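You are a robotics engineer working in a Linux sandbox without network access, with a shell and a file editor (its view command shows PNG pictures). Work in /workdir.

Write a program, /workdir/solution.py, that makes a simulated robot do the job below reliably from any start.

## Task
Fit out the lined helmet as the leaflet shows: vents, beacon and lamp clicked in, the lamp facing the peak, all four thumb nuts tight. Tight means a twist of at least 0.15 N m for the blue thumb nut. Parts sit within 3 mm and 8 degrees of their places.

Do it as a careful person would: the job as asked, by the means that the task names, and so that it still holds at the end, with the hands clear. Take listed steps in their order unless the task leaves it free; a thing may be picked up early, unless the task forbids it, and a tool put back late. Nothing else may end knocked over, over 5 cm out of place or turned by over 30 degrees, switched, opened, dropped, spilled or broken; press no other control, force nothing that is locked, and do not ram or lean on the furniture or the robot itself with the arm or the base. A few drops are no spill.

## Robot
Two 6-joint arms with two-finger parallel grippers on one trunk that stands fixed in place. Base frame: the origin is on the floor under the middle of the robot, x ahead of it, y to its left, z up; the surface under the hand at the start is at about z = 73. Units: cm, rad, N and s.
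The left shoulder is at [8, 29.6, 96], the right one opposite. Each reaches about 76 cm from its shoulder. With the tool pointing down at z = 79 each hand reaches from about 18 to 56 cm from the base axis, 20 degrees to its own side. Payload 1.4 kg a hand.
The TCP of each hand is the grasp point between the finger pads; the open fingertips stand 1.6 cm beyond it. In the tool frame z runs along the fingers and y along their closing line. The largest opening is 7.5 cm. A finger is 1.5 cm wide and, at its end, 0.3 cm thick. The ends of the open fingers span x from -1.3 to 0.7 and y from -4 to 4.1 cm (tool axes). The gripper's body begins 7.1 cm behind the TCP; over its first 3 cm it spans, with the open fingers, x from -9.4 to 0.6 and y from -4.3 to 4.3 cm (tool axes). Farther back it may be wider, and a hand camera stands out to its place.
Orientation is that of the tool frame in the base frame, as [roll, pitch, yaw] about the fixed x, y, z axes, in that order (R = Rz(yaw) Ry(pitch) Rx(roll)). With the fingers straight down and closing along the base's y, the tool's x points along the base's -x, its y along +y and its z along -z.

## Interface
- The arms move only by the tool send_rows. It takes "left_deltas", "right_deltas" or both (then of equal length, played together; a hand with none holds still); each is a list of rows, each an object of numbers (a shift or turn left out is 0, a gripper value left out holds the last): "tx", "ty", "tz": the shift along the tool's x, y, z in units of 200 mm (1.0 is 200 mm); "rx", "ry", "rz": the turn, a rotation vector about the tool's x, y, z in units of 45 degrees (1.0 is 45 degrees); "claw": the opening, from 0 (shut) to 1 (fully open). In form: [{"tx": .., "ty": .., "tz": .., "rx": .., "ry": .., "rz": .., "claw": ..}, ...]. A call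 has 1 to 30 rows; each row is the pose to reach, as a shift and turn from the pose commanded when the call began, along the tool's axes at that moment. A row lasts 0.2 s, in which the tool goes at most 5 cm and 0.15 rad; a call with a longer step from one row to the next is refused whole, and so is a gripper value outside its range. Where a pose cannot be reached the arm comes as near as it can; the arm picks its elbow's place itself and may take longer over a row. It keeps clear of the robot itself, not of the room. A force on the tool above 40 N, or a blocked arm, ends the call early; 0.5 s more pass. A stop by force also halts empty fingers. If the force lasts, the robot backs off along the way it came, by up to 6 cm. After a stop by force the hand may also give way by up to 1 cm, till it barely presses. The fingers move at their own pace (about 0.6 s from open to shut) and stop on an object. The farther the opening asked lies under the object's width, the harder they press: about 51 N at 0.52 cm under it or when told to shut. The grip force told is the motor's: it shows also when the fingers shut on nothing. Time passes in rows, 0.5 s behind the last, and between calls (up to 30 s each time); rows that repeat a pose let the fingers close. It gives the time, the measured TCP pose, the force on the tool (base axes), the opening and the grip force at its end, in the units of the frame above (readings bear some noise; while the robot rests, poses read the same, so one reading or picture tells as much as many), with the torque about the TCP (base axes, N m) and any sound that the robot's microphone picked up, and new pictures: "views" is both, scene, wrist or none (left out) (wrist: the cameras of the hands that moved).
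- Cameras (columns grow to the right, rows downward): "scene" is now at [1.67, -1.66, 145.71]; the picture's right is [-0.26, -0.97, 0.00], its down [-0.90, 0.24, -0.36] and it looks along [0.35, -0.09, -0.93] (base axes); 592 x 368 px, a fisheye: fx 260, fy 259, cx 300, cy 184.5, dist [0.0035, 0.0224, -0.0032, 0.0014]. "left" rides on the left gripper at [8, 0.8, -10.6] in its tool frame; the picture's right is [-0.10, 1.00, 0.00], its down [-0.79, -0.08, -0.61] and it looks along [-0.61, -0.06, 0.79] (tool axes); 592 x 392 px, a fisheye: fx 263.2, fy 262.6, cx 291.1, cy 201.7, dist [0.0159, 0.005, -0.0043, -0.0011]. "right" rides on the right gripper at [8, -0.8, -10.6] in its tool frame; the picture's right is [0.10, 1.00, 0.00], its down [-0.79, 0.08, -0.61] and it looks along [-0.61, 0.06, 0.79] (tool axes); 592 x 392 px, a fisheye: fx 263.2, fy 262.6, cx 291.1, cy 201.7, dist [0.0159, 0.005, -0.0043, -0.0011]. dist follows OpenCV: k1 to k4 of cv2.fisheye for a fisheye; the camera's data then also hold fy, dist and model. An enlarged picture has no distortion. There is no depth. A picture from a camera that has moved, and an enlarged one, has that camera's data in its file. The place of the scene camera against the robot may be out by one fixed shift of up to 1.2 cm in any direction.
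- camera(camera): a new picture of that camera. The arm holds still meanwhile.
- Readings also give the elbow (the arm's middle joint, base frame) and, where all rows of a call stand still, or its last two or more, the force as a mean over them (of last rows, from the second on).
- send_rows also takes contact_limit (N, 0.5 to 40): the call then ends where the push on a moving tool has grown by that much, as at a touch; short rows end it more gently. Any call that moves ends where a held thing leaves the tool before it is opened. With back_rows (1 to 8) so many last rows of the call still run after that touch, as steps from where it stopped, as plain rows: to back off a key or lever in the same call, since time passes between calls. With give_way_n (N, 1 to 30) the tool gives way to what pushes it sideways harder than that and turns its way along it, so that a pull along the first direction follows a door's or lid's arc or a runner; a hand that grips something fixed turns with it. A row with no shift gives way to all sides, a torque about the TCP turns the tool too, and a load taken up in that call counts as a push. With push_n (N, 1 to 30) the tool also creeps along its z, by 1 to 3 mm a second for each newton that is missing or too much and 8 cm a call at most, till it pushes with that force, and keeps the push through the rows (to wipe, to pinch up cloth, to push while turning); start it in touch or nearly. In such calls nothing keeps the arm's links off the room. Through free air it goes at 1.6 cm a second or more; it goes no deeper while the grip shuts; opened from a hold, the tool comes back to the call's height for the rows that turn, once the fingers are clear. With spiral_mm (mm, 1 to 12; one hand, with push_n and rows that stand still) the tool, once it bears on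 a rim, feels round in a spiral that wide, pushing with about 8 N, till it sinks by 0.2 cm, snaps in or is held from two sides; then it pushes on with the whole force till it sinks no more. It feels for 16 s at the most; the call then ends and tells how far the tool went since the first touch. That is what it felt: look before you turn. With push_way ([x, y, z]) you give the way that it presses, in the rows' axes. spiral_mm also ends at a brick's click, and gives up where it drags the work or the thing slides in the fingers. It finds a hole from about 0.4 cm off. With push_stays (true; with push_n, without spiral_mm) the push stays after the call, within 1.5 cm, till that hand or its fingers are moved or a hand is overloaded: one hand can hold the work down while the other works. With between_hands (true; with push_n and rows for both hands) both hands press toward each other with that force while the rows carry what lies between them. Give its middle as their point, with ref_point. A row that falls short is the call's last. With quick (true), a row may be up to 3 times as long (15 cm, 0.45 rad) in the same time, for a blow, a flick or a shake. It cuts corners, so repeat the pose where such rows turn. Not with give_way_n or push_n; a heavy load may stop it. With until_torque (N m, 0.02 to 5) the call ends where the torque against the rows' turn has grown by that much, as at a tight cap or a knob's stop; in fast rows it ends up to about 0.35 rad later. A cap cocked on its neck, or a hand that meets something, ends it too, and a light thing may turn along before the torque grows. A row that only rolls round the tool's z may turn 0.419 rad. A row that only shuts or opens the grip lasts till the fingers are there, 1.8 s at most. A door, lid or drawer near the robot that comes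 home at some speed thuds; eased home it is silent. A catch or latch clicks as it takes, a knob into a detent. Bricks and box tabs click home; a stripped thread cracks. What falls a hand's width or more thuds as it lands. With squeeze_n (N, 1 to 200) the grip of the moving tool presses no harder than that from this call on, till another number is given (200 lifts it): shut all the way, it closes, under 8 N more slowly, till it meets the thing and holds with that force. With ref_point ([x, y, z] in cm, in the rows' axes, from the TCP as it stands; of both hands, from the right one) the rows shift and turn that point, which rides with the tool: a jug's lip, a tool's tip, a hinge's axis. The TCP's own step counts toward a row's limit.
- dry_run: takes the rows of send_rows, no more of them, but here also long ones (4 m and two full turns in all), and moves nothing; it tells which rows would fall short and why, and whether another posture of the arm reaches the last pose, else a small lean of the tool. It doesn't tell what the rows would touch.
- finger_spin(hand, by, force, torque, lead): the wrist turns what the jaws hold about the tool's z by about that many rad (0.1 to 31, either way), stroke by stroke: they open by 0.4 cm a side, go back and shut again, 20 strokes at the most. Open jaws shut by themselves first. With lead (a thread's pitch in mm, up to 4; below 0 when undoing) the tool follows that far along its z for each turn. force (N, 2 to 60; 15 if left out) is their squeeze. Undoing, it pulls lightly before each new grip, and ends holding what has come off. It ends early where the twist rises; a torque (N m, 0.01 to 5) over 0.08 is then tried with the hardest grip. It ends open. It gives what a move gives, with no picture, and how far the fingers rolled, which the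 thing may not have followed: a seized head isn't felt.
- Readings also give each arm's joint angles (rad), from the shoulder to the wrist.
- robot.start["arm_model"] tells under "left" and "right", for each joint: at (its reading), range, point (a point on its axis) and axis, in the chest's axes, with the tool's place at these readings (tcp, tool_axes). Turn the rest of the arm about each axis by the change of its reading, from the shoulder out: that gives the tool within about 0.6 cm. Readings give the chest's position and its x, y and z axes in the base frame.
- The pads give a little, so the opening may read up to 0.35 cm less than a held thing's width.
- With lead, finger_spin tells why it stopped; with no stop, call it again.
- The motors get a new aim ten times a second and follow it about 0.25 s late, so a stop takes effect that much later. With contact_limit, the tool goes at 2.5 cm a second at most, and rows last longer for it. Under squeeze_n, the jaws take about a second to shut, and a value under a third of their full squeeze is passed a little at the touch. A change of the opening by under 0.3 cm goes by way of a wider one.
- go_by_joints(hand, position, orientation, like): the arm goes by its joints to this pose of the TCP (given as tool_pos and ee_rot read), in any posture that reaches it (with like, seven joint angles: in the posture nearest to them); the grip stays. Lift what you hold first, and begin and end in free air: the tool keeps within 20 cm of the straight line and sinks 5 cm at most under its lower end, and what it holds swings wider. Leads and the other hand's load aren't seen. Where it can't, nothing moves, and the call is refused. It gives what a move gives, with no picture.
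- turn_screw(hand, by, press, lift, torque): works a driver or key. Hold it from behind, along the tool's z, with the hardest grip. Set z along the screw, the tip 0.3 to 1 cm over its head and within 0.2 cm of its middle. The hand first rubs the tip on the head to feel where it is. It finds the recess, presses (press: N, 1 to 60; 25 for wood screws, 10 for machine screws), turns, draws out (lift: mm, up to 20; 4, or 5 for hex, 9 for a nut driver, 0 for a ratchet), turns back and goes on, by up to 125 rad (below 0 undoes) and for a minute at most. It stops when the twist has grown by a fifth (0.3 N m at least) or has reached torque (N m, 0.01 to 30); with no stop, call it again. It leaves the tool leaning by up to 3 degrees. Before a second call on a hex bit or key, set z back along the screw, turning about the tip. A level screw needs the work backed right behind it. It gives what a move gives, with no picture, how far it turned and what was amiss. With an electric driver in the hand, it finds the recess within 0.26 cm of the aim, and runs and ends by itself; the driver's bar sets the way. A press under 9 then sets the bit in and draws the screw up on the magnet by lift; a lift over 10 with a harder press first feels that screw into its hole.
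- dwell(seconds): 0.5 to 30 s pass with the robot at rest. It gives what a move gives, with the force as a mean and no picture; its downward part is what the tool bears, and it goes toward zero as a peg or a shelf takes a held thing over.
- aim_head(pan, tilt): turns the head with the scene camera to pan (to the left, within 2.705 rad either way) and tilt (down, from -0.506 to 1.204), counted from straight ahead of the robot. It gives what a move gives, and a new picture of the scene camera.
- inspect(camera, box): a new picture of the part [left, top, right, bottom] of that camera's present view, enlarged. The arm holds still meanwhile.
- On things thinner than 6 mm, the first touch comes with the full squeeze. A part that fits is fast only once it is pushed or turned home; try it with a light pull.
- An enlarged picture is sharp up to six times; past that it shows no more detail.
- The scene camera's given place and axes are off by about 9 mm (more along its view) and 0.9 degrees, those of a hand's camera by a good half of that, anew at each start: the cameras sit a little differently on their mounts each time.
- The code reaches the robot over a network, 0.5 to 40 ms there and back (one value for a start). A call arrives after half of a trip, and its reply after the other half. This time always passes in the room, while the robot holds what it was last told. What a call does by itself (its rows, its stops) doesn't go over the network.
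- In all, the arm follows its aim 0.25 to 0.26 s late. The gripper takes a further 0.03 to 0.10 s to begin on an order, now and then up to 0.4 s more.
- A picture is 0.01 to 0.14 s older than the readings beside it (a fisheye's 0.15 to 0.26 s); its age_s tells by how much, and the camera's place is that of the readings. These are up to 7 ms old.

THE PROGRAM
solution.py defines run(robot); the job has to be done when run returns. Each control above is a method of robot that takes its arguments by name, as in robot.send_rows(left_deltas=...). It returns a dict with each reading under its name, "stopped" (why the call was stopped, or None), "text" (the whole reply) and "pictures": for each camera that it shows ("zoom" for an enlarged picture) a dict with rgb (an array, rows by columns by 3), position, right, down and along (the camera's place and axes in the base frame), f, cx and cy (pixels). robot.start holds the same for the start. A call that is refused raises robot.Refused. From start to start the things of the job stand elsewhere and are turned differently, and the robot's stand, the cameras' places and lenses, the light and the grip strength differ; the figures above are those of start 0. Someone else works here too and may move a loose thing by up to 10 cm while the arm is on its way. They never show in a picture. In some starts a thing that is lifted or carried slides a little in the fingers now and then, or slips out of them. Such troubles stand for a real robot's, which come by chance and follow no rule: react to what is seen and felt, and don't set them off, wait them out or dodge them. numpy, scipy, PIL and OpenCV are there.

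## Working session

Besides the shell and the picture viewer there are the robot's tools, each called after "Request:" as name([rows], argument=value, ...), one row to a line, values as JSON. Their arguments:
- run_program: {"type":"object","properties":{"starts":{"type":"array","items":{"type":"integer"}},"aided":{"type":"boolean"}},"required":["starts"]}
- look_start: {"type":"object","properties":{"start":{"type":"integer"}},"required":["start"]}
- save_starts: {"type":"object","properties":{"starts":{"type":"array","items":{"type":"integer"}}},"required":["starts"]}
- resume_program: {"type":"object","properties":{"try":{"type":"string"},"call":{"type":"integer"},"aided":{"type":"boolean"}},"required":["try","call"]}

Start 0 reads:
t: 0.0
left_tool_pos: [31.42, 23.86, 102.32]
left_ee_rot: [-3.136, 0.002, 3.142]
left_ft_force: [0.4, 0.2, 0.3]
left_torque: [-0.01, -0.01, -0.05]
left_width: 7.5
left_finger_force: 0.0
left_joint angles: [0.201, 0.133, 0.0, 1.511, 1.494, 1.566, 0.199]
left_elbow: [11.4, 28.89, 122.21]
right_tool_pos: [39.67, -29.84, 88.38]
right_ee_rot: [3.136, -0.002, -3.135]
right_ft_force: [0.8, -0.4, -0.4]
right_torque: [0.05, -0.02, 0.0]
right_width: 7.5
right_finger_force: 0.0
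right_joint angles: [0.003, 0.469, 0.0, 1.63, 1.045, 1.566, -0.003]
right_elbow: [19.92, -30.0, 119.58]
chest position: [-0.01, -0.0, 95.99]
chest axes: [[1.0, 0.0, 0.0], [0.0, 1.0, 0.0], [0.0, 0.0, 1.0]]
head pan, tilt: [-0.258, 1.201]
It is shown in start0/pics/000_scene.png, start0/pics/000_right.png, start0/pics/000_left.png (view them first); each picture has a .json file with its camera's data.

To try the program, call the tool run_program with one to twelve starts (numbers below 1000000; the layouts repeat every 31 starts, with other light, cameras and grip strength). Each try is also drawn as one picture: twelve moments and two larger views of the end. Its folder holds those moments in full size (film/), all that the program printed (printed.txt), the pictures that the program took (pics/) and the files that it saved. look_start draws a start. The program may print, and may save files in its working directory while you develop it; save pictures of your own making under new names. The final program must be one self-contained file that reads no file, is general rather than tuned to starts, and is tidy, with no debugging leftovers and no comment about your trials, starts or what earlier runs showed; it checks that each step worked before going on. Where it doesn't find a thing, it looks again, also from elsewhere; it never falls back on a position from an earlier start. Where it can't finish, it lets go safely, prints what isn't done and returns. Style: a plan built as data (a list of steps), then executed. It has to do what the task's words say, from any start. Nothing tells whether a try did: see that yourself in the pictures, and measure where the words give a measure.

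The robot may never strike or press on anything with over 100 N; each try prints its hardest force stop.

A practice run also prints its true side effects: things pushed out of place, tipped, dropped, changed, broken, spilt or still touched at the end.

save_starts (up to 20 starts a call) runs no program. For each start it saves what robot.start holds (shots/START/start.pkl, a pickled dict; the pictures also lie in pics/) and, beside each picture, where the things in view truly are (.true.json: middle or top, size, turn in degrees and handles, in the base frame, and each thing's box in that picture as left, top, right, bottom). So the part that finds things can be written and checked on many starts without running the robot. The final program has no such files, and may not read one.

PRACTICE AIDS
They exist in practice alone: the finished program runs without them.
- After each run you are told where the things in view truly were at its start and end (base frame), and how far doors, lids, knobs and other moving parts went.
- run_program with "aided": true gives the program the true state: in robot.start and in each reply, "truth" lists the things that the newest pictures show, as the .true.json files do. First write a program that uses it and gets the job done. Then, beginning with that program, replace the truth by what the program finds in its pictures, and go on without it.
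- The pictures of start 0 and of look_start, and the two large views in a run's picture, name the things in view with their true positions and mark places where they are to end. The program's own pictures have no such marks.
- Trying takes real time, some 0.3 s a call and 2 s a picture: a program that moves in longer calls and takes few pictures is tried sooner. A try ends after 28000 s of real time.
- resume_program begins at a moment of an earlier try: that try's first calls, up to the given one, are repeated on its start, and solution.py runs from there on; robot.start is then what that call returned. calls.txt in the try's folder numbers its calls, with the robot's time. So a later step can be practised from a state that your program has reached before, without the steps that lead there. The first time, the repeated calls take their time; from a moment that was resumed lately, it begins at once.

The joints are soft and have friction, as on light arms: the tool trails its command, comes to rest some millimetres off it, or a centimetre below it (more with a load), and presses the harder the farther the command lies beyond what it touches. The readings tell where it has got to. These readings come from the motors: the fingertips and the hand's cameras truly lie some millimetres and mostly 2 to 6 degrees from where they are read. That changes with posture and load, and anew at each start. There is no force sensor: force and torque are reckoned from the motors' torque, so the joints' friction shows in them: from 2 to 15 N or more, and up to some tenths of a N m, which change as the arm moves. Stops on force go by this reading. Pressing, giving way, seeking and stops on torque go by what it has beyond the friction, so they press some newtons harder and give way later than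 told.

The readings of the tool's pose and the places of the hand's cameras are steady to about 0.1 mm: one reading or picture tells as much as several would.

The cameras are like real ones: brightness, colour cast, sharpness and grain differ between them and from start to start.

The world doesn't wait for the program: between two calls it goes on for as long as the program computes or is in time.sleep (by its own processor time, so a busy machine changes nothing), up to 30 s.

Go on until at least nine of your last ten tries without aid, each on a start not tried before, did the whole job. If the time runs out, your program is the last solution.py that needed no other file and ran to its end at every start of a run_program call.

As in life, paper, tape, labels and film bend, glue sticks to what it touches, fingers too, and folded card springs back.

```bash
cd /workdir && ls -laR . | head -50 && cat start0/pics/*.json; nproc; free -g; python3 -c "import cv2, scipy, numpy; print(cv2.__version__, scipy.__version__, numpy.__version__)"; pip list 2>/dev/null
```

```text
.:
total 16
drwxr-xr-x  4 agent agent 4096 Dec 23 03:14 .
drwxr-xr-x 22 root  root  4096 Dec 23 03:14 ..
drwxr-xr-x  2 agent agent 4096 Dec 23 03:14 pics
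drwxr-xr-x  3 agent agent 4096 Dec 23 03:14 start0

./pics:
total 8
drwxr-xr-x 2 agent agent 4096 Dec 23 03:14 .
drwxr-xr-x 4 agent agent 4096 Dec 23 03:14 ..

./start0:
total 12
drwxr-xr-x 3 agent agent 4096 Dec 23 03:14 .
drwxr-xr-x 4 agent agent 4096 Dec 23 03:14 ..
drwxr-xr-x 2 agent agent 4096 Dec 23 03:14 pics

./start0/pics:
total 968
drwxr-xr-x 2 agent agent   4096 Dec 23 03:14 .
drwxr-xr-x 3 agent agent   4096 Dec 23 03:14 ..
-rw-r--r-- 1 agent agent    274 Jan  1  1970 000_left.json
-rw-r--r-- 1 agent agent 344244 Jan  1  1970 000_left.png
-rw-r--r-- 1 agent agent    272 Jan  1  1970 000_right.json
-rw-r--r-- 1 agent agent 291174 Jan  1  1970 000_right.png
-rw-r--r-- 1 agent agent    270 Jan  1  1970 000_scene.json
-rw-r--r-- 1 agent agent 323779 Jan  1  1970 000_scene.png
{"position": [23.44, 24.62, 112.94], "right": [0.0954, 0.9954, -0.0047], "down": [0.7861, -0.0725, 0.6138], "along": [0.6107, -0.0623, -0.7895], "f": 263.2, "cx": 291.1, "cy": 201.7, "fy": 262.6, "dist": [0.0159, 0.005, -0.0043, -0.0011], "model": "fisheye", "age_s": 0.249}{"position": [31.74, -30.71, 99.04], "right": [-0.1067, 0.9942, 0.0061], "down": [0.7882, 0.0809, 0.6101], "along": [0.6061, 0.0699, -0.7922], "f": 263.2, "cx": 291.1, "cy": 201.7, "fy": 262.6, "dist": [0.0159, 0.005, -0.0043, -0.0011], "model": "fisheye", "age_s": 0.192}{"position": [1.67, -1.66, 145.71], "right": [-0.255, -0.9669, 0.0], "down": [-0.9012, 0.2377, -0.3624], "along": [0.3504, -0.0924, -0.932], "f": 260.0, "cx": 300.0, "cy": 184.5, "fy": 259.0, "dist": [0.0035, 0.0224, -0.0032, 0.0014], "model": "fisheye", "age_s": 0.225}2
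               total        used        free      shared  buff/cache   available
Mem:               3           0           3           0           0           3
Swap:              0           0           0
4.12.0 1.16.1 2.3.5
```

View /workdir/start0/pics/000_scene.png

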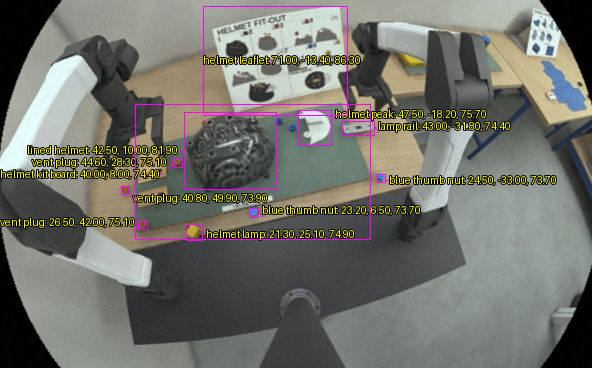

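View /workdir/start0/pics/000_right.png

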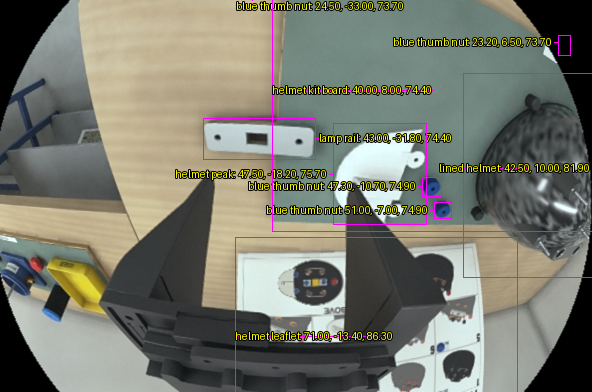

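View /workdir/start0/pics/000_left.png

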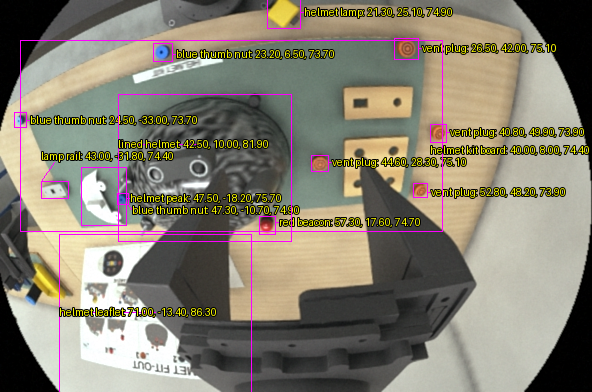

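Request:
save_starts(starts=[0,1,2,3,4,5,6,7,8,9,10,11,12,13,14,15])

```text
shots/0: start.pkl, pics/000_scene.true.json, pics/000_right.true.json, pics/000_left.true.json
shots/1: start.pkl, pics/000_scene.true.json, pics/000_right.true.json, pics/000_left.true.json
shots/2: start.pkl, pics/000_scene.true.json, pics/000_right.true.json, pics/000_left.true.json
shots/3: start.pkl, pics/000_scene.true.json, pics/000_right.true.json, pics/000_left.true.json
shots/4: start.pkl, pics/000_scene.true.json, pics/000_right.true.json, pics/000_left.true.json
shots/5: start.pkl, pics/000_scene.true.json, pics/000_right.true.json, pics/000_left.true.json
shots/6: start.pkl, pics/000_scene.true.json, pics/000_right.true.json, pics/000_left.true.json
shots/7: start.pkl, pics/000_scene.true.json, pics/000_right.true.json, pics/000_left.true.json
shots/8: start.pkl, pics/000_scene.true.json, pics/000_right.true.json, pics/000_left.true.json
shots/9: start.pkl, pics/000_scene.true.json, pics/000_right.true.json, pics/000_left.true.json
shots/10: start.pkl, pics/000_scene.true.json, pics/000_right.true.json, pics/000_left.true.json
shots/11: start.pkl, pics/000_scene.true.json, pics/000_right.true.json, pics/000_left.true.json
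shots/12: start.pkl, pics/000_scene.true.json, pics/000_right.true.json, pics/000_left.true.json
shots/13: start.pkl, pics/000_scene.true.json, pics/000_right.true.json, pics/000_left.true.json
shots/14: start.pkl, pics/000_scene.true.json, pics/000_right.true.json, pics/000_left.true.json
shots/15: start.pkl, pics/000_scene.true.json, pics/000_right.true.json, pics/000_left.true.json
```

```bash
cd /workdir && cat > solution.py <<'EOF'
import numpy as np, pickle
def run(robot):
    s = robot.start
    print({k:(v if k not in ('pictures',) else list(v)) for k,v in s.items()})
    print(dir(robot))
    r = robot.inspect(camera='scene', box=[200,0,350,118])
    print({k:(v if k not in ('pictures','truth') else 0) for k,v in r.items()})
    print({k:(v if k!='rgb' else v.shape) for k,v in r['pictures']['zoom'].items()})
    robot.inspect(camera='scene', box=[205,10,285,70])
    robot.inspect(camera='scene', box=[270,5,350,65])
    robot.inspect(camera='scene', box=[215,55,295,115])
    robot.inspect(camera='scene', box=[275,50,355,110])
    robot.inspect(camera='scene', box=[175,105,290,200])
    robot.inspect(camera='scene', box=[210,180,290,225])
    robot.inspect(camera='right', box=[230,235,390,340])
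    robot.inspect(camera='right', box=[320,110,470,230])
    robot.inspect(camera='right', box=[190,100,330,180])
    robot.inspect(camera='left', box=[110,85,300,240])
    robot.inspect(camera='left', box=[300,70,460,210])
    robot.inspect(camera='left', box=[70,240,200,375])
EOF
```

```text
(no output)
```

Request:
run_program(starts=[0], aided=true)

```text
start 0: the program ran to its end; ended at 0 s after 13 calls; force stops 0; side effects: none; picture: runs/002_start0/film.png
truly, at the start (base frame, cm): lamp rail middle [43.0, -31.8, 74.4], turned -87.0 degrees; helmet peak middle [47.5, -18.2, 75.7], turned -90.0 degrees; vent plug middle [26.5, 42.0, 75.1], turned -21.0 degrees; vent plug middle [40.8, 49.9, 73.9], turned 13.0 degrees; vent plug middle [44.6, 28.3, 75.1], turned 101.0 degrees; vent plug middle [52.8, 48.2, 73.9], turned -101.0 degrees; red beacon middle [57.3, 17.6, 74.7], turned 63.0 degrees; blue thumb nut middle [24.5, -33.0, 73.7], turned -163.0 degrees; blue thumb nut middle [47.3, -10.7, 74.9], turned -177.0 degrees; blue thumb nut middle [23.2, 6.5, 73.7], turned -170.0 degrees; blue thumb nut middle [51.0, -7.0, 74.9], turned -106.0 degrees; helmet lamp middle [21.3, 25.1, 74.9], turned -119.0 degrees; lined helmet middle [42.5, 10.0, 81.9], turned -90.0 degrees; helmet kit board middle [40.0, 8.0, 74.4], turned -90.0 degrees; helmet leaflet middle [71.0, -13.4, 86.3], turned -87.0 degrees
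truly, at the end (base frame, cm): lamp rail middle [43.0, -31.8, 74.4], turned -87.0 degrees; helmet peak middle [47.5, -18.2, 75.7], turned -90.0 degrees; vent plug middle [26.5, 42.0, 75.1], turned -21.0 degrees; vent plug middle [40.8, 49.9, 73.9], turned 13.0 degrees; vent plug middle [44.6, 28.3, 75.1], turned 101.0 degrees; vent plug middle [52.8, 48.2, 73.9], turned -101.0 degrees; red beacon middle [57.3, 17.6, 74.7], turned 63.0 degrees; blue thumb nut middle [24.5, -33.0, 73.7], turned -163.0 degrees; blue thumb nut middle [47.3, -10.7, 74.9], turned -177.0 degrees; blue thumb nut middle [23.2, 6.5, 73.7], turned -170.0 degrees; blue thumb nut middle [51.0, -7.0, 74.9], turned -106.0 degrees; helmet lamp middle [21.3, 25.1, 74.9], turned -119.0 degrees; lined helmet middle [42.5, 10.0, 81.9], turned -90.0 degrees; helmet kit board middle [40.0, 8.0, 74.4], turned -90.0 degrees; helmet leaflet middle [71.0, -13.4, 86.3], turned -87.0 degrees
lmet leaflet', 'centre': [71.0, -13.4, 86.3], 'size': [42.0, 19.3, 26.5], 'yaw': -87.0, 'tilt': 0, 'foot_top_z': [73.0, 99.5]}], 'pictures': ['scene', 'right', 'left'], 'arm_model': {'left': {'at': [0.20019, 0.13299, 0.0, 1.51128, 1.49418, 1.56626, 0.19984], 'range': [[-2.58309, 3.01942], [-1.53589, 2.05949], [0.0, 0.0], [0.03491, 3.05433], [-1.53589, 1.53589], [0.03491, 3.10669], [-2.05949, 2.05949]], 'point': [[6.0, 30.0, -4.09], [7.96, 29.6, 0.0], [7.96, 29.6, 0.0], [11.39, 28.9, 26.17], [35.77, 23.96, 30.35], [39.66, 23.17, 22.97], [35.8, 23.94, 19.42]], 'axis': [[0.0, 0.0, -1.0], [0.1989, 0.98, 0.0], [0.0, 0.0, 0.0], [0.1989, 0.98, 0.0], [0.1989, 0.98, 0.0], [0.98, -0.1989, 0.0032], [-0.0023, 0.0051, 1.0]], 'slides': [False, False, False, False, False, False, False], 'tcp': [31.43, 23.87, 6.31], 'tool_axes': [[-1.0, 0.0004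, -0.0023], [0.0005, 1.0, -0.0051], [0.0023, -0.0051, -1.0]]}, 'right': {'at': [0.00314, 0.46862, 0.0, 1.63014, 1.04528, 1.56539, -0.00367], 'range': [[-2.58309, 3.01942], [-1.53589, 2.05949], [0.0, 0.0], [0.03491, 3.05433], [-1.53589, 1.53589], [0.03491, 3.10669], [-2.05949, 2.05949]], 'point': [[6.0, -30.0, -4.09], [8.0, -29.99, 0.0], [8.0, -29.99, 0.0], [19.92, -29.95, 23.55], [44.11, -29.88, 16.4], [48.04, -29.87, 8.99], [44.09, -29.86, 5.47]], 'axis': [[0.0, 0.0, 1.0], [-0.0031, 1.0, 0.0], [0.0, 0.0, 0.0], [-0.0031, 1.0, 0.0], [-0.0031, 1.0, 0.0], [-1.0, -0.0031, 0.0023], [-0.0023, 0.0053, -1.0]], 'slides': [False, False, False, False, False, False, False], 'tcp': [39.66, -29.82, -7.62], 'tool_axes': [[-1.0, -0.0068, 0.0023], [-0.0068, 1.0, 0.0054], [-0.0023, 0.0053, -1.0]]}}}
['Refused', '__class__', '__delattr__', '__dict__', '__dir__', '__doc__', '__eq__', '__firstlineno__', '__format__', '__ge__', '__getattr__', '__getattribute__', '__getstate__', '__gt__', '__hash__', '__init__', '__init_subclass__', '__le__', '__lt__', '__module__', '__ne__', '__new__', '__reduce__', '__reduce_ex__', '__repr__', '__setattr__', '__sizeof__', '__static_attributes__', '__str__', '__subclasshook__', '__weakref__', '_answer', '_n', 'start']
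{'stopped': None, 'text': '3.15 times; it has an f, cx and cy of its own', '3.15 times; it has an f, cx and cy of its own': '', 'truth': 0, 'pictures': 0}
{'position': array([  1.67,  -1.66, 145.71]), 'right': array([-0.255 , -0.9669,  0.    ]), 'down': array([-0.9012,  0.2377, -0.3624]), 'along': array([ 0.3504, -0.0924, -0.932 ]), 'f': 817.7, 'cx': 400.3, 'cy': 774.5, 'age_s': 0.242, 'rgb': (592, 592, 3)}
```

```bash
cd /workdir && ls -R runs | head -60; cat runs/002_start0/printed.txt | head -c 6000; cat runs/002_start0/calls.txt; cat shots/0/pics/000_scene.true.json
```

```text
runs:
002_start0

runs/002_start0:
calls.txt
film
film.png
pics
printed.txt
solution.py

runs/002_start0/film:
00_0s.png
01_0s.png
02_0s.png
03_0s.png
04_0s.png
05_0s.png
06_0s.png
07_0s.png
08_0s.png
09_0s.png
10_0s.png
11_0s.png

runs/002_start0/pics:
000_left.json
000_left.png
000_right.json
000_right.png
000_scene.json
000_scene.png
001_zoom.json
001_zoom.png
002_zoom.json
002_zoom.png
003_zoom.json
003_zoom.png
004_zoom.json
004_zoom.png
005_zoom.json
005_zoom.png
006_zoom.json
006_zoom.png
007_zoom.json
007_zoom.png
008_zoom.json
008_zoom.png
009_zoom.json
009_zoom.png
010_zoom.json
010_zoom.png
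011_zoom.json
011_zoom.png
012_zoom.json
012_zoom.png
013_zoom.json
013_zoom.png
{'stopped': None, 'text': 't: 0.0\nleft_tool_pos: [31.42, 23.86, 102.32]\nleft_ee_rot: [-3.136, 0.002, 3.142]\nleft_ft_force: [0.4, 0.2, 0.3]\nleft_torque: [-0.01, -0.01, -0.05]\nleft_width: 7.5\nleft_finger_force: 0.0\nleft_joint angles: [0.201, 0.133, 0.0, 1.511, 1.494, 1.566, 0.199]\nleft_elbow: [11.4, 28.89, 122.21]\nright_tool_pos: [39.67, -29.84, 88.38]\nright_ee_rot: [3.136, -0.002, -3.135]\nright_ft_force: [0.8, -0.4, -0.4]\nright_torque: [0.05, -0.02, 0.0]\nright_width: 7.5\nright_finger_force: 0.0\nright_joint angles: [0.003, 0.469, 0.0, 1.63, 1.045, 1.566, -0.003]\nright_elbow: [19.92, -30.0, 119.58]\nchest position: [-0.01, -0.0, 95.99]\nchest axes: [[1.0, 0.0, 0.0], [0.0, 1.0, 0.0], [0.0, 0.0, 1.0]]\nhead pan, tilt: [-0.258, 1.201]', 't': 0.0, 'left_tool_pos': [31.42, 23.86, 102.32], 'left_ee_rot': [-3.136, 0.002, 3.142], 'left_ft_force': [0.4, 0.2, 0.3], 'left_torque': [-0.01, -0.01, -0.05], 'left_width': 7.5, 'left_finger_force': 0.0, 'left_joint angles': [0.201, 0.133, 0.0, 1.511, 1.494, 1.566, 0.199], 'left_elbow': [11.4, 28.89, 122.21], 'right_tool_pos': [39.67, -29.84, 88.38], 'right_ee_rot': [3.136, -0.002, -3.135], 'right_ft_force': [0.8, -0.4, -0.4], 'right_torque': [0.05, -0.02, 0.0], 'right_width': 7.5, 'right_finger_force': 0.0, 'right_joint angles': [0.003, 0.469, 0.0, 1.63, 1.045, 1.566, -0.003], 'right_elbow': [19.92, -30.0, 119.58], 'chest position': [-0.01, -0.0, 95.99], 'chest axes': [[1.0, 0.0, 0.0], [0.0, 1.0, 0.0], [0.0, 0.0, 1.0]], 'head pan, tilt': [-0.258, 1.201], 'truth': [{'name': 'lamp rail', 'centre': [43.0, -31.8, 74.4], 'size': [11.2, 3.2, 0.9], 'yaw': -87.0, 'tilt': 9, 'foot_top_z': [73.0, 75.7]}, {'name': 'helmet peak', 'centre': [47.5, -18.2, 75.7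], 'size': [9.6, 14.4, 3.0], 'yaw': -90.0, 'tilt': 0, 'foot_top_z': [74.2, 77.2]}, {'name': 'vent plug', 'centre': [26.5, 42.0, 75.1], 'size': [2.6, 2.6, 1.9], 'yaw': -21.0, 'tilt': 0, 'foot_top_z': [74.2, 76.1]}, {'name': 'vent plug', 'centre': [40.8, 49.9, 73.9], 'size': [2.6, 2.6, 1.9], 'yaw': 13.0, 'tilt': 0, 'foot_top_z': [73.0, 74.9]}, {'name': 'vent plug', 'centre': [44.6, 28.3, 75.1], 'size': [2.6, 2.6, 1.9], 'yaw': 101.0, 'tilt': 0, 'foot_top_z': [74.2, 76.1]}, {'name': 'vent plug', 'centre': [52.8, 48.2, 73.9], 'size': [2.6, 2.6, 1.9], 'yaw': -101.0, 'tilt': 0, 'foot_top_z': [73.0, 74.9]}, {'name': 'red beacon', 'centre': [57.3, 17.6, 74.7], 'size': [2.8, 2.8, 3.4], 'yaw': 63.0, 'tilt': 0, 'foot_top_z': [73.0, 76.4]}, {'name': 'blue thumb nut', 'centre': [24.5, -33.0, 73.7], 'size': [2.2, 2.2, 1.5], 'yaw': -163.0, 'tilt': 0, 'foot_top_z': [73.0, 74.5]}, {'name': 'blue thumb nut', 'centre': [47.3, -10.7, 74.9], 'size': [2.2, 2.2, 1.5], 'yaw': -177.0, 'tilt': 0, 'foot_top_z': [74.2, 75.7]}, {'name': 'blue thumb nut', 'centre': [23.2, 6.5, 73.7], 'size': [2.2, 2.2, 1.5], 'yaw': -170.0, 'tilt': 0, 'foot_top_z': [73.0, 74.5]}, {'name': 'blue thumb nut', 'centre': [51.0, -7.0, 74.9], 'size': [2.2, 2.2, 1.5], 'yaw': -106.0, 'tilt': 0, 'foot_top_z': [74.2, 75.7]}, {'name': 'helmet lamp', 'centre': [21.3, 25.1, 74.9], 'size': [3.9, 3.4, 3.8], 'yaw': -119.0, 'tilt': 90, 'foot_top_z': [73.0, 76.9]}, {'name': 'lined helmet', 'centre': [42.5, 10.0, 81.9], 'size': [27.0, 21.6, 15.4], 'yaw': -90.0, 'tilt': 0, 'foot_top_z': [74.2, 89.6]}, {'name': 'helmet kit board', 'centre': [40.0, 8.0, 74.4], 'size': [76.0, 30.0, 2.8], 'yaw': -90.0, 'tilt': 0, 'foot_top_z': [73.0, 75.8]}, {'name': 'helmet leaflet', 'centre': [71.0, -13.4, 86.3], 'size': [42.0, 19.3, 26.5], 'yaw': -87.0, 'tilt':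 0, 'foot_top_z': [73.0, 99.5]}], 'pictures': ['scene', 'right', 'left'], 'arm_model': {'left': {'at': [0.20019, 0.13299, 0.0, 1.51128, 1.49418, 1.56626, 0.19984], 'range': [[-2.58309, 3.01942], [-1.53589, 2.05949], [0.0, 0.0], [0.03491, 3.05433], [-1.53589, 1.53589], [0.03491, 3.10669], [-2.05949, 2.05949]], 'point': [[6.0, 30.0, -4.09], [7.96, 29.6, 0.0], [7.96, 29.6, 0.0], [11.39, 28.9, 26.17], [35.77, 23.96, 30.35], [39.66, 23.17, 22.97], [35.8, 23.94, 19.42]], 'axis': [[0.0, 0.0, -1.0], [0.1989, 0.98, 0.0], [0.0, 0.0, 0.0], [0.1989, 0.98, 0.0], [0.1989, 0.98, 0.0], [0.98, -0.1989, 0.0032], [-0.0023, 0.0051, 1.0]], 'slides': [False, False, False, False, False, False, False], 'tcp': [31.43, 23.87, 6.31], 'tool_axes': [[-1.0, 0.0004, -0.0023], [0.0005, 1.0, -0.0051], [0.0023, -0.0051, -1.0]]}, 'right': {'at': [0.00314, 0.46862, 0.0, 1.63014, 1.04528, 1.56539, -0.00367], 'range': [[-2.58309, 3.01942], [-1.53589, 2.05949], [0.0, 0.0], [0.03491, 3.05433], [-1.53589, 1.53589], [0.03491, 3.10669], [-2.05949, 2.05949]], 'point': [[6.0, -30.0, -4.09], [8.0, -29.99, 0.0], [8.0, -29.99, 0.0], [19.92, -29.95, 23.55], [44.11, -29.88, 16.4], [48.04, -29.87, 8.99], [44.09, -29.86, 5.47]], 'axis': [[0.0, 0.0, 1.0], [-0.0031, 1.0, 0.0], [0.0, 0.0, 0.0], [-0.0031, 1.0, 0.0], [-0.0031, 1.0, 0.0], [-1.0, -0.0031, 0.0023], [-0.0023, 0.0053, -1.0]], 'slides': [False, False, False, False, False, False, False], 'tcp': [39.66, -29.82, -7.62], 'tool_axes': [[-1.0, -0.0068, 0.0023], [-0.0068, 1.0, 0.0054], [-0.0023, 0.0053, -1.0]]}}}
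['Refused', '__class__', '__delattr__', '__dict__', '__dir__', '__doc__', '__eq__', '__firstlineno__', '__format__', '__ge__', '__getattr__', '__getattribute__', '__getstate__', '__gt__', '__hash__', '__init__', '__init_subclass__', '__le__', '__lt__', '__module__', '__ne__', '__new__', '__reduce__', '__reduce_ex__', '__repr__', '__setattr__', '__sizeof__', '__static_attributes__', '__str__', '__subclasshook__', '__weakref__', '_answer', '_n', 'start']
{'stopped': None, 'text': '3.15 times; it has an f, cx and cy of its own', '3.15 times; it has an f, cx and cy of its own': '', 'truth': 0, 'pictures': 0}
{'position': array([  1.67,  -1.66, 145.71]), 'right': array([-0.255 , -0.9669,  0.    ]), 'down': array([-0.9012,  0.2377, -0.3624]), 'along': array([ 0.3504, -0.0924, -0.932 ]), 'f': 817.7, 'cx': 400.3, 'cy': 774.5, 'age_s': 0.242, 'rgb': (592, 592, 3)}
1 0.1 s inspect
2 0.1 s inspect
3 0.1 s inspect
4 0.1 s inspect
5 0.2 s inspect
6 0.2 s inspect
7 0.3 s inspect
8 0.3 s inspect
9 0.3 s inspect
10 0.4 s inspect
11 0.4 s inspect
12 0.5 s inspect
13 0.5 s inspect
{"time_s": 0.0, "things": [{"name": "lamp rail", "centre": [43.0, -31.8, 74.4], "size": [11.2, 3.2, 0.9], "yaw": -87.0, "tilt": 9, "foot_top_z": [73.0, 75.7], "box": [342, 121, 374, 135]}, {"name": "helmet peak", "centre": [47.5, -18.2, 75.7], "size": [9.6, 14.4, 3.0], "yaw": -90.0, "tilt": 0, "foot_top_z": [74.2, 77.2], "box": [298, 110, 331, 145]}, {"name": "vent plug", "centre": [26.5, 42.0, 75.1], "size": [2.6, 2.6, 1.9], "yaw": -21.0, "tilt": 0, "foot_top_z": [74.2, 76.1], "box": [139, 220, 147, 229]}, {"name": "vent plug", "centre": [40.8, 49.9, 73.9], "size": [2.6, 2.6, 1.9], "yaw": 13.0, "tilt": 0, "foot_top_z": [73.0, 74.9], "box": [121, 186, 129, 194]}, {"name": "vent plug", "centre": [44.6, 28.3, 75.1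], "size": [2.6, 2.6, 1.9], "yaw": 101.0, "tilt": 0, "foot_top_z": [74.2, 76.1], "box": [173, 159, 182, 167]}, {"name": "vent plug", "centre": [52.8, 48.2, 73.9], "size": [2.6, 2.6, 1.9], "yaw": -101.0, "tilt": 0, "foot_top_z": [73.0, 74.9]}, {"name": "red beacon", "centre": [57.3, 17.6, 74.7], "size": [2.8, 2.8, 3.4], "yaw": 63.0, "tilt": 0, "foot_top_z": [73.0, 76.4]}, {"name": "blue thumb nut", "centre": [24.5, -33.0, 73.7], "size": [2.2, 2.2, 1.5], "yaw": -163.0, "tilt": 0, "foot_top_z": [73.0, 74.5], "box": [377, 174, 385, 182]}, {"name": "blue thumb nut", "centre": [47.3, -10.7, 74.9], "size": [2.2, 2.2, 1.5], "yaw": -177.0, "tilt": 0, "foot_top_z": [74.2, 75.7]}, {"name": "blue thumb nut", "centre": [23.2, 6.5, 73.7], "size": [2.2, 2.2, 1.5], "yaw": -170.0, "tilt": 0, "foot_top_z": [73.0, 74.5], "box": [250, 208, 258, 217]}, {"name": "blue thumb nut", "centre": [51.0, -7.0, 74.9], "size": [2.2, 2.2, 1.5], "yaw": -106.0, "tilt": 0, "foot_top_z": [74.2, 75.7]}, {"name": "helmet lamp", "centre": [21.3, 25.1, 74.9], "size": [3.9, 3.4, 3.8], "yaw": -119.0, "tilt": 90, "foot_top_z": [73.0, 76.9], "box": [186, 224, 202, 240]}, {"name": "lined helmet", "centre": [42.5, 10.0, 81.9], "size": [27.0, 21.6, 15.4], "yaw": -90.0, "tilt": 0, "foot_top_z": [74.2, 89.6], "box": [184, 112, 276, 189]}, {"name": "helmet kit board", "centre": [40.0, 8.0, 74.4], "size": [76.0, 30.0, 2.8], "yaw": -90.0, "tilt": 0, "foot_top_z": [73.0, 75.8], "box": [135, 104, 370, 239]}, {"name": "helmet leaflet", "centre": [71.0, -13.4, 86.3], "size": [42.0, 19.3, 26.5], "yaw": -87.0, "tilt": 0, "foot_top_z": [73.0, 99.5], "box": [203, 6, 347, 115]}]}
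```

View /workdir/runs/002_start0/film.png

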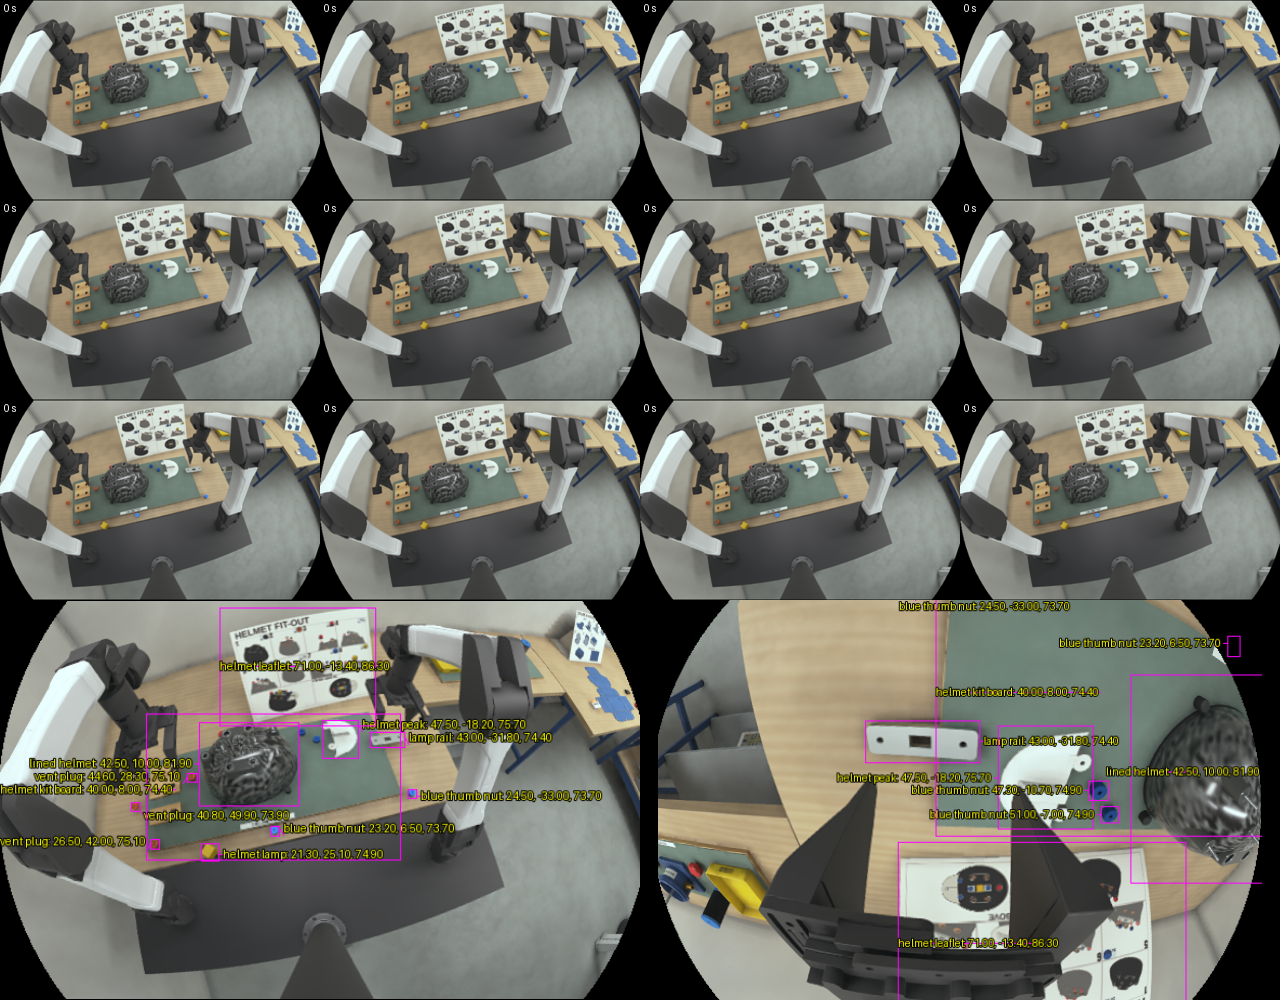

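```bash
mkdir -p /workdir/tools /workdir/tmp && cd /workdir && cat > tools/mont.py <<'EOF'
#!/usr/bin/env python3
import sys
from PIL import Image, ImageDraw
def mont(out, files, cols=2, w=None, label=True):
    ims=[Image.open(f).convert('RGB') if isinstance(f,str) else Image.fromarray(f) for f in files]
    if w: ims=[i.resize((w,int(i.height*w/i.width)),Image.LANCZOS) for i in ims]
    W=max(i.width for i in ims); rows=[ims[k:k+cols] for k in range(0,len(ims),cols)]
    H=sum(max(i.height for i in r) for r in rows)
    o=Image.new('RGB',(W*cols,H)); y=0; n=0
    d=ImageDraw.Draw(o)
    for r in rows:
        for k,i in enumerate(r):
            o.paste(i,(k*W,y))
            if label and isinstance(files[n],str): d.text((k*W+3,y+3),'/'.join(files[n].split('/')[-3:]),fill=(255,0,255))
            n+=1
        y+=max(i.height for i in r)
    o.save(out)
if __name__=='__main__':
    mont(sys.argv[1], sys.argv[4:], int(sys.argv[2]), int(sys.argv[3]) or None)
EOF
P=runs/002_start0/pics; python3 tools/mont.py tmp/a.png 2 0 $P/002_zoom.png $P/003_zoom.png $P/004_zoom.png $P/005_zoom.png; python3 tools/mont.py tmp/b.png 3 0 $P/006_zoom.png $P/011_zoom.png $P/012_zoom.png $P/007_zoom.png $P/009_zoom.png $P/010_zoom.png
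```

```text
(no output)
```

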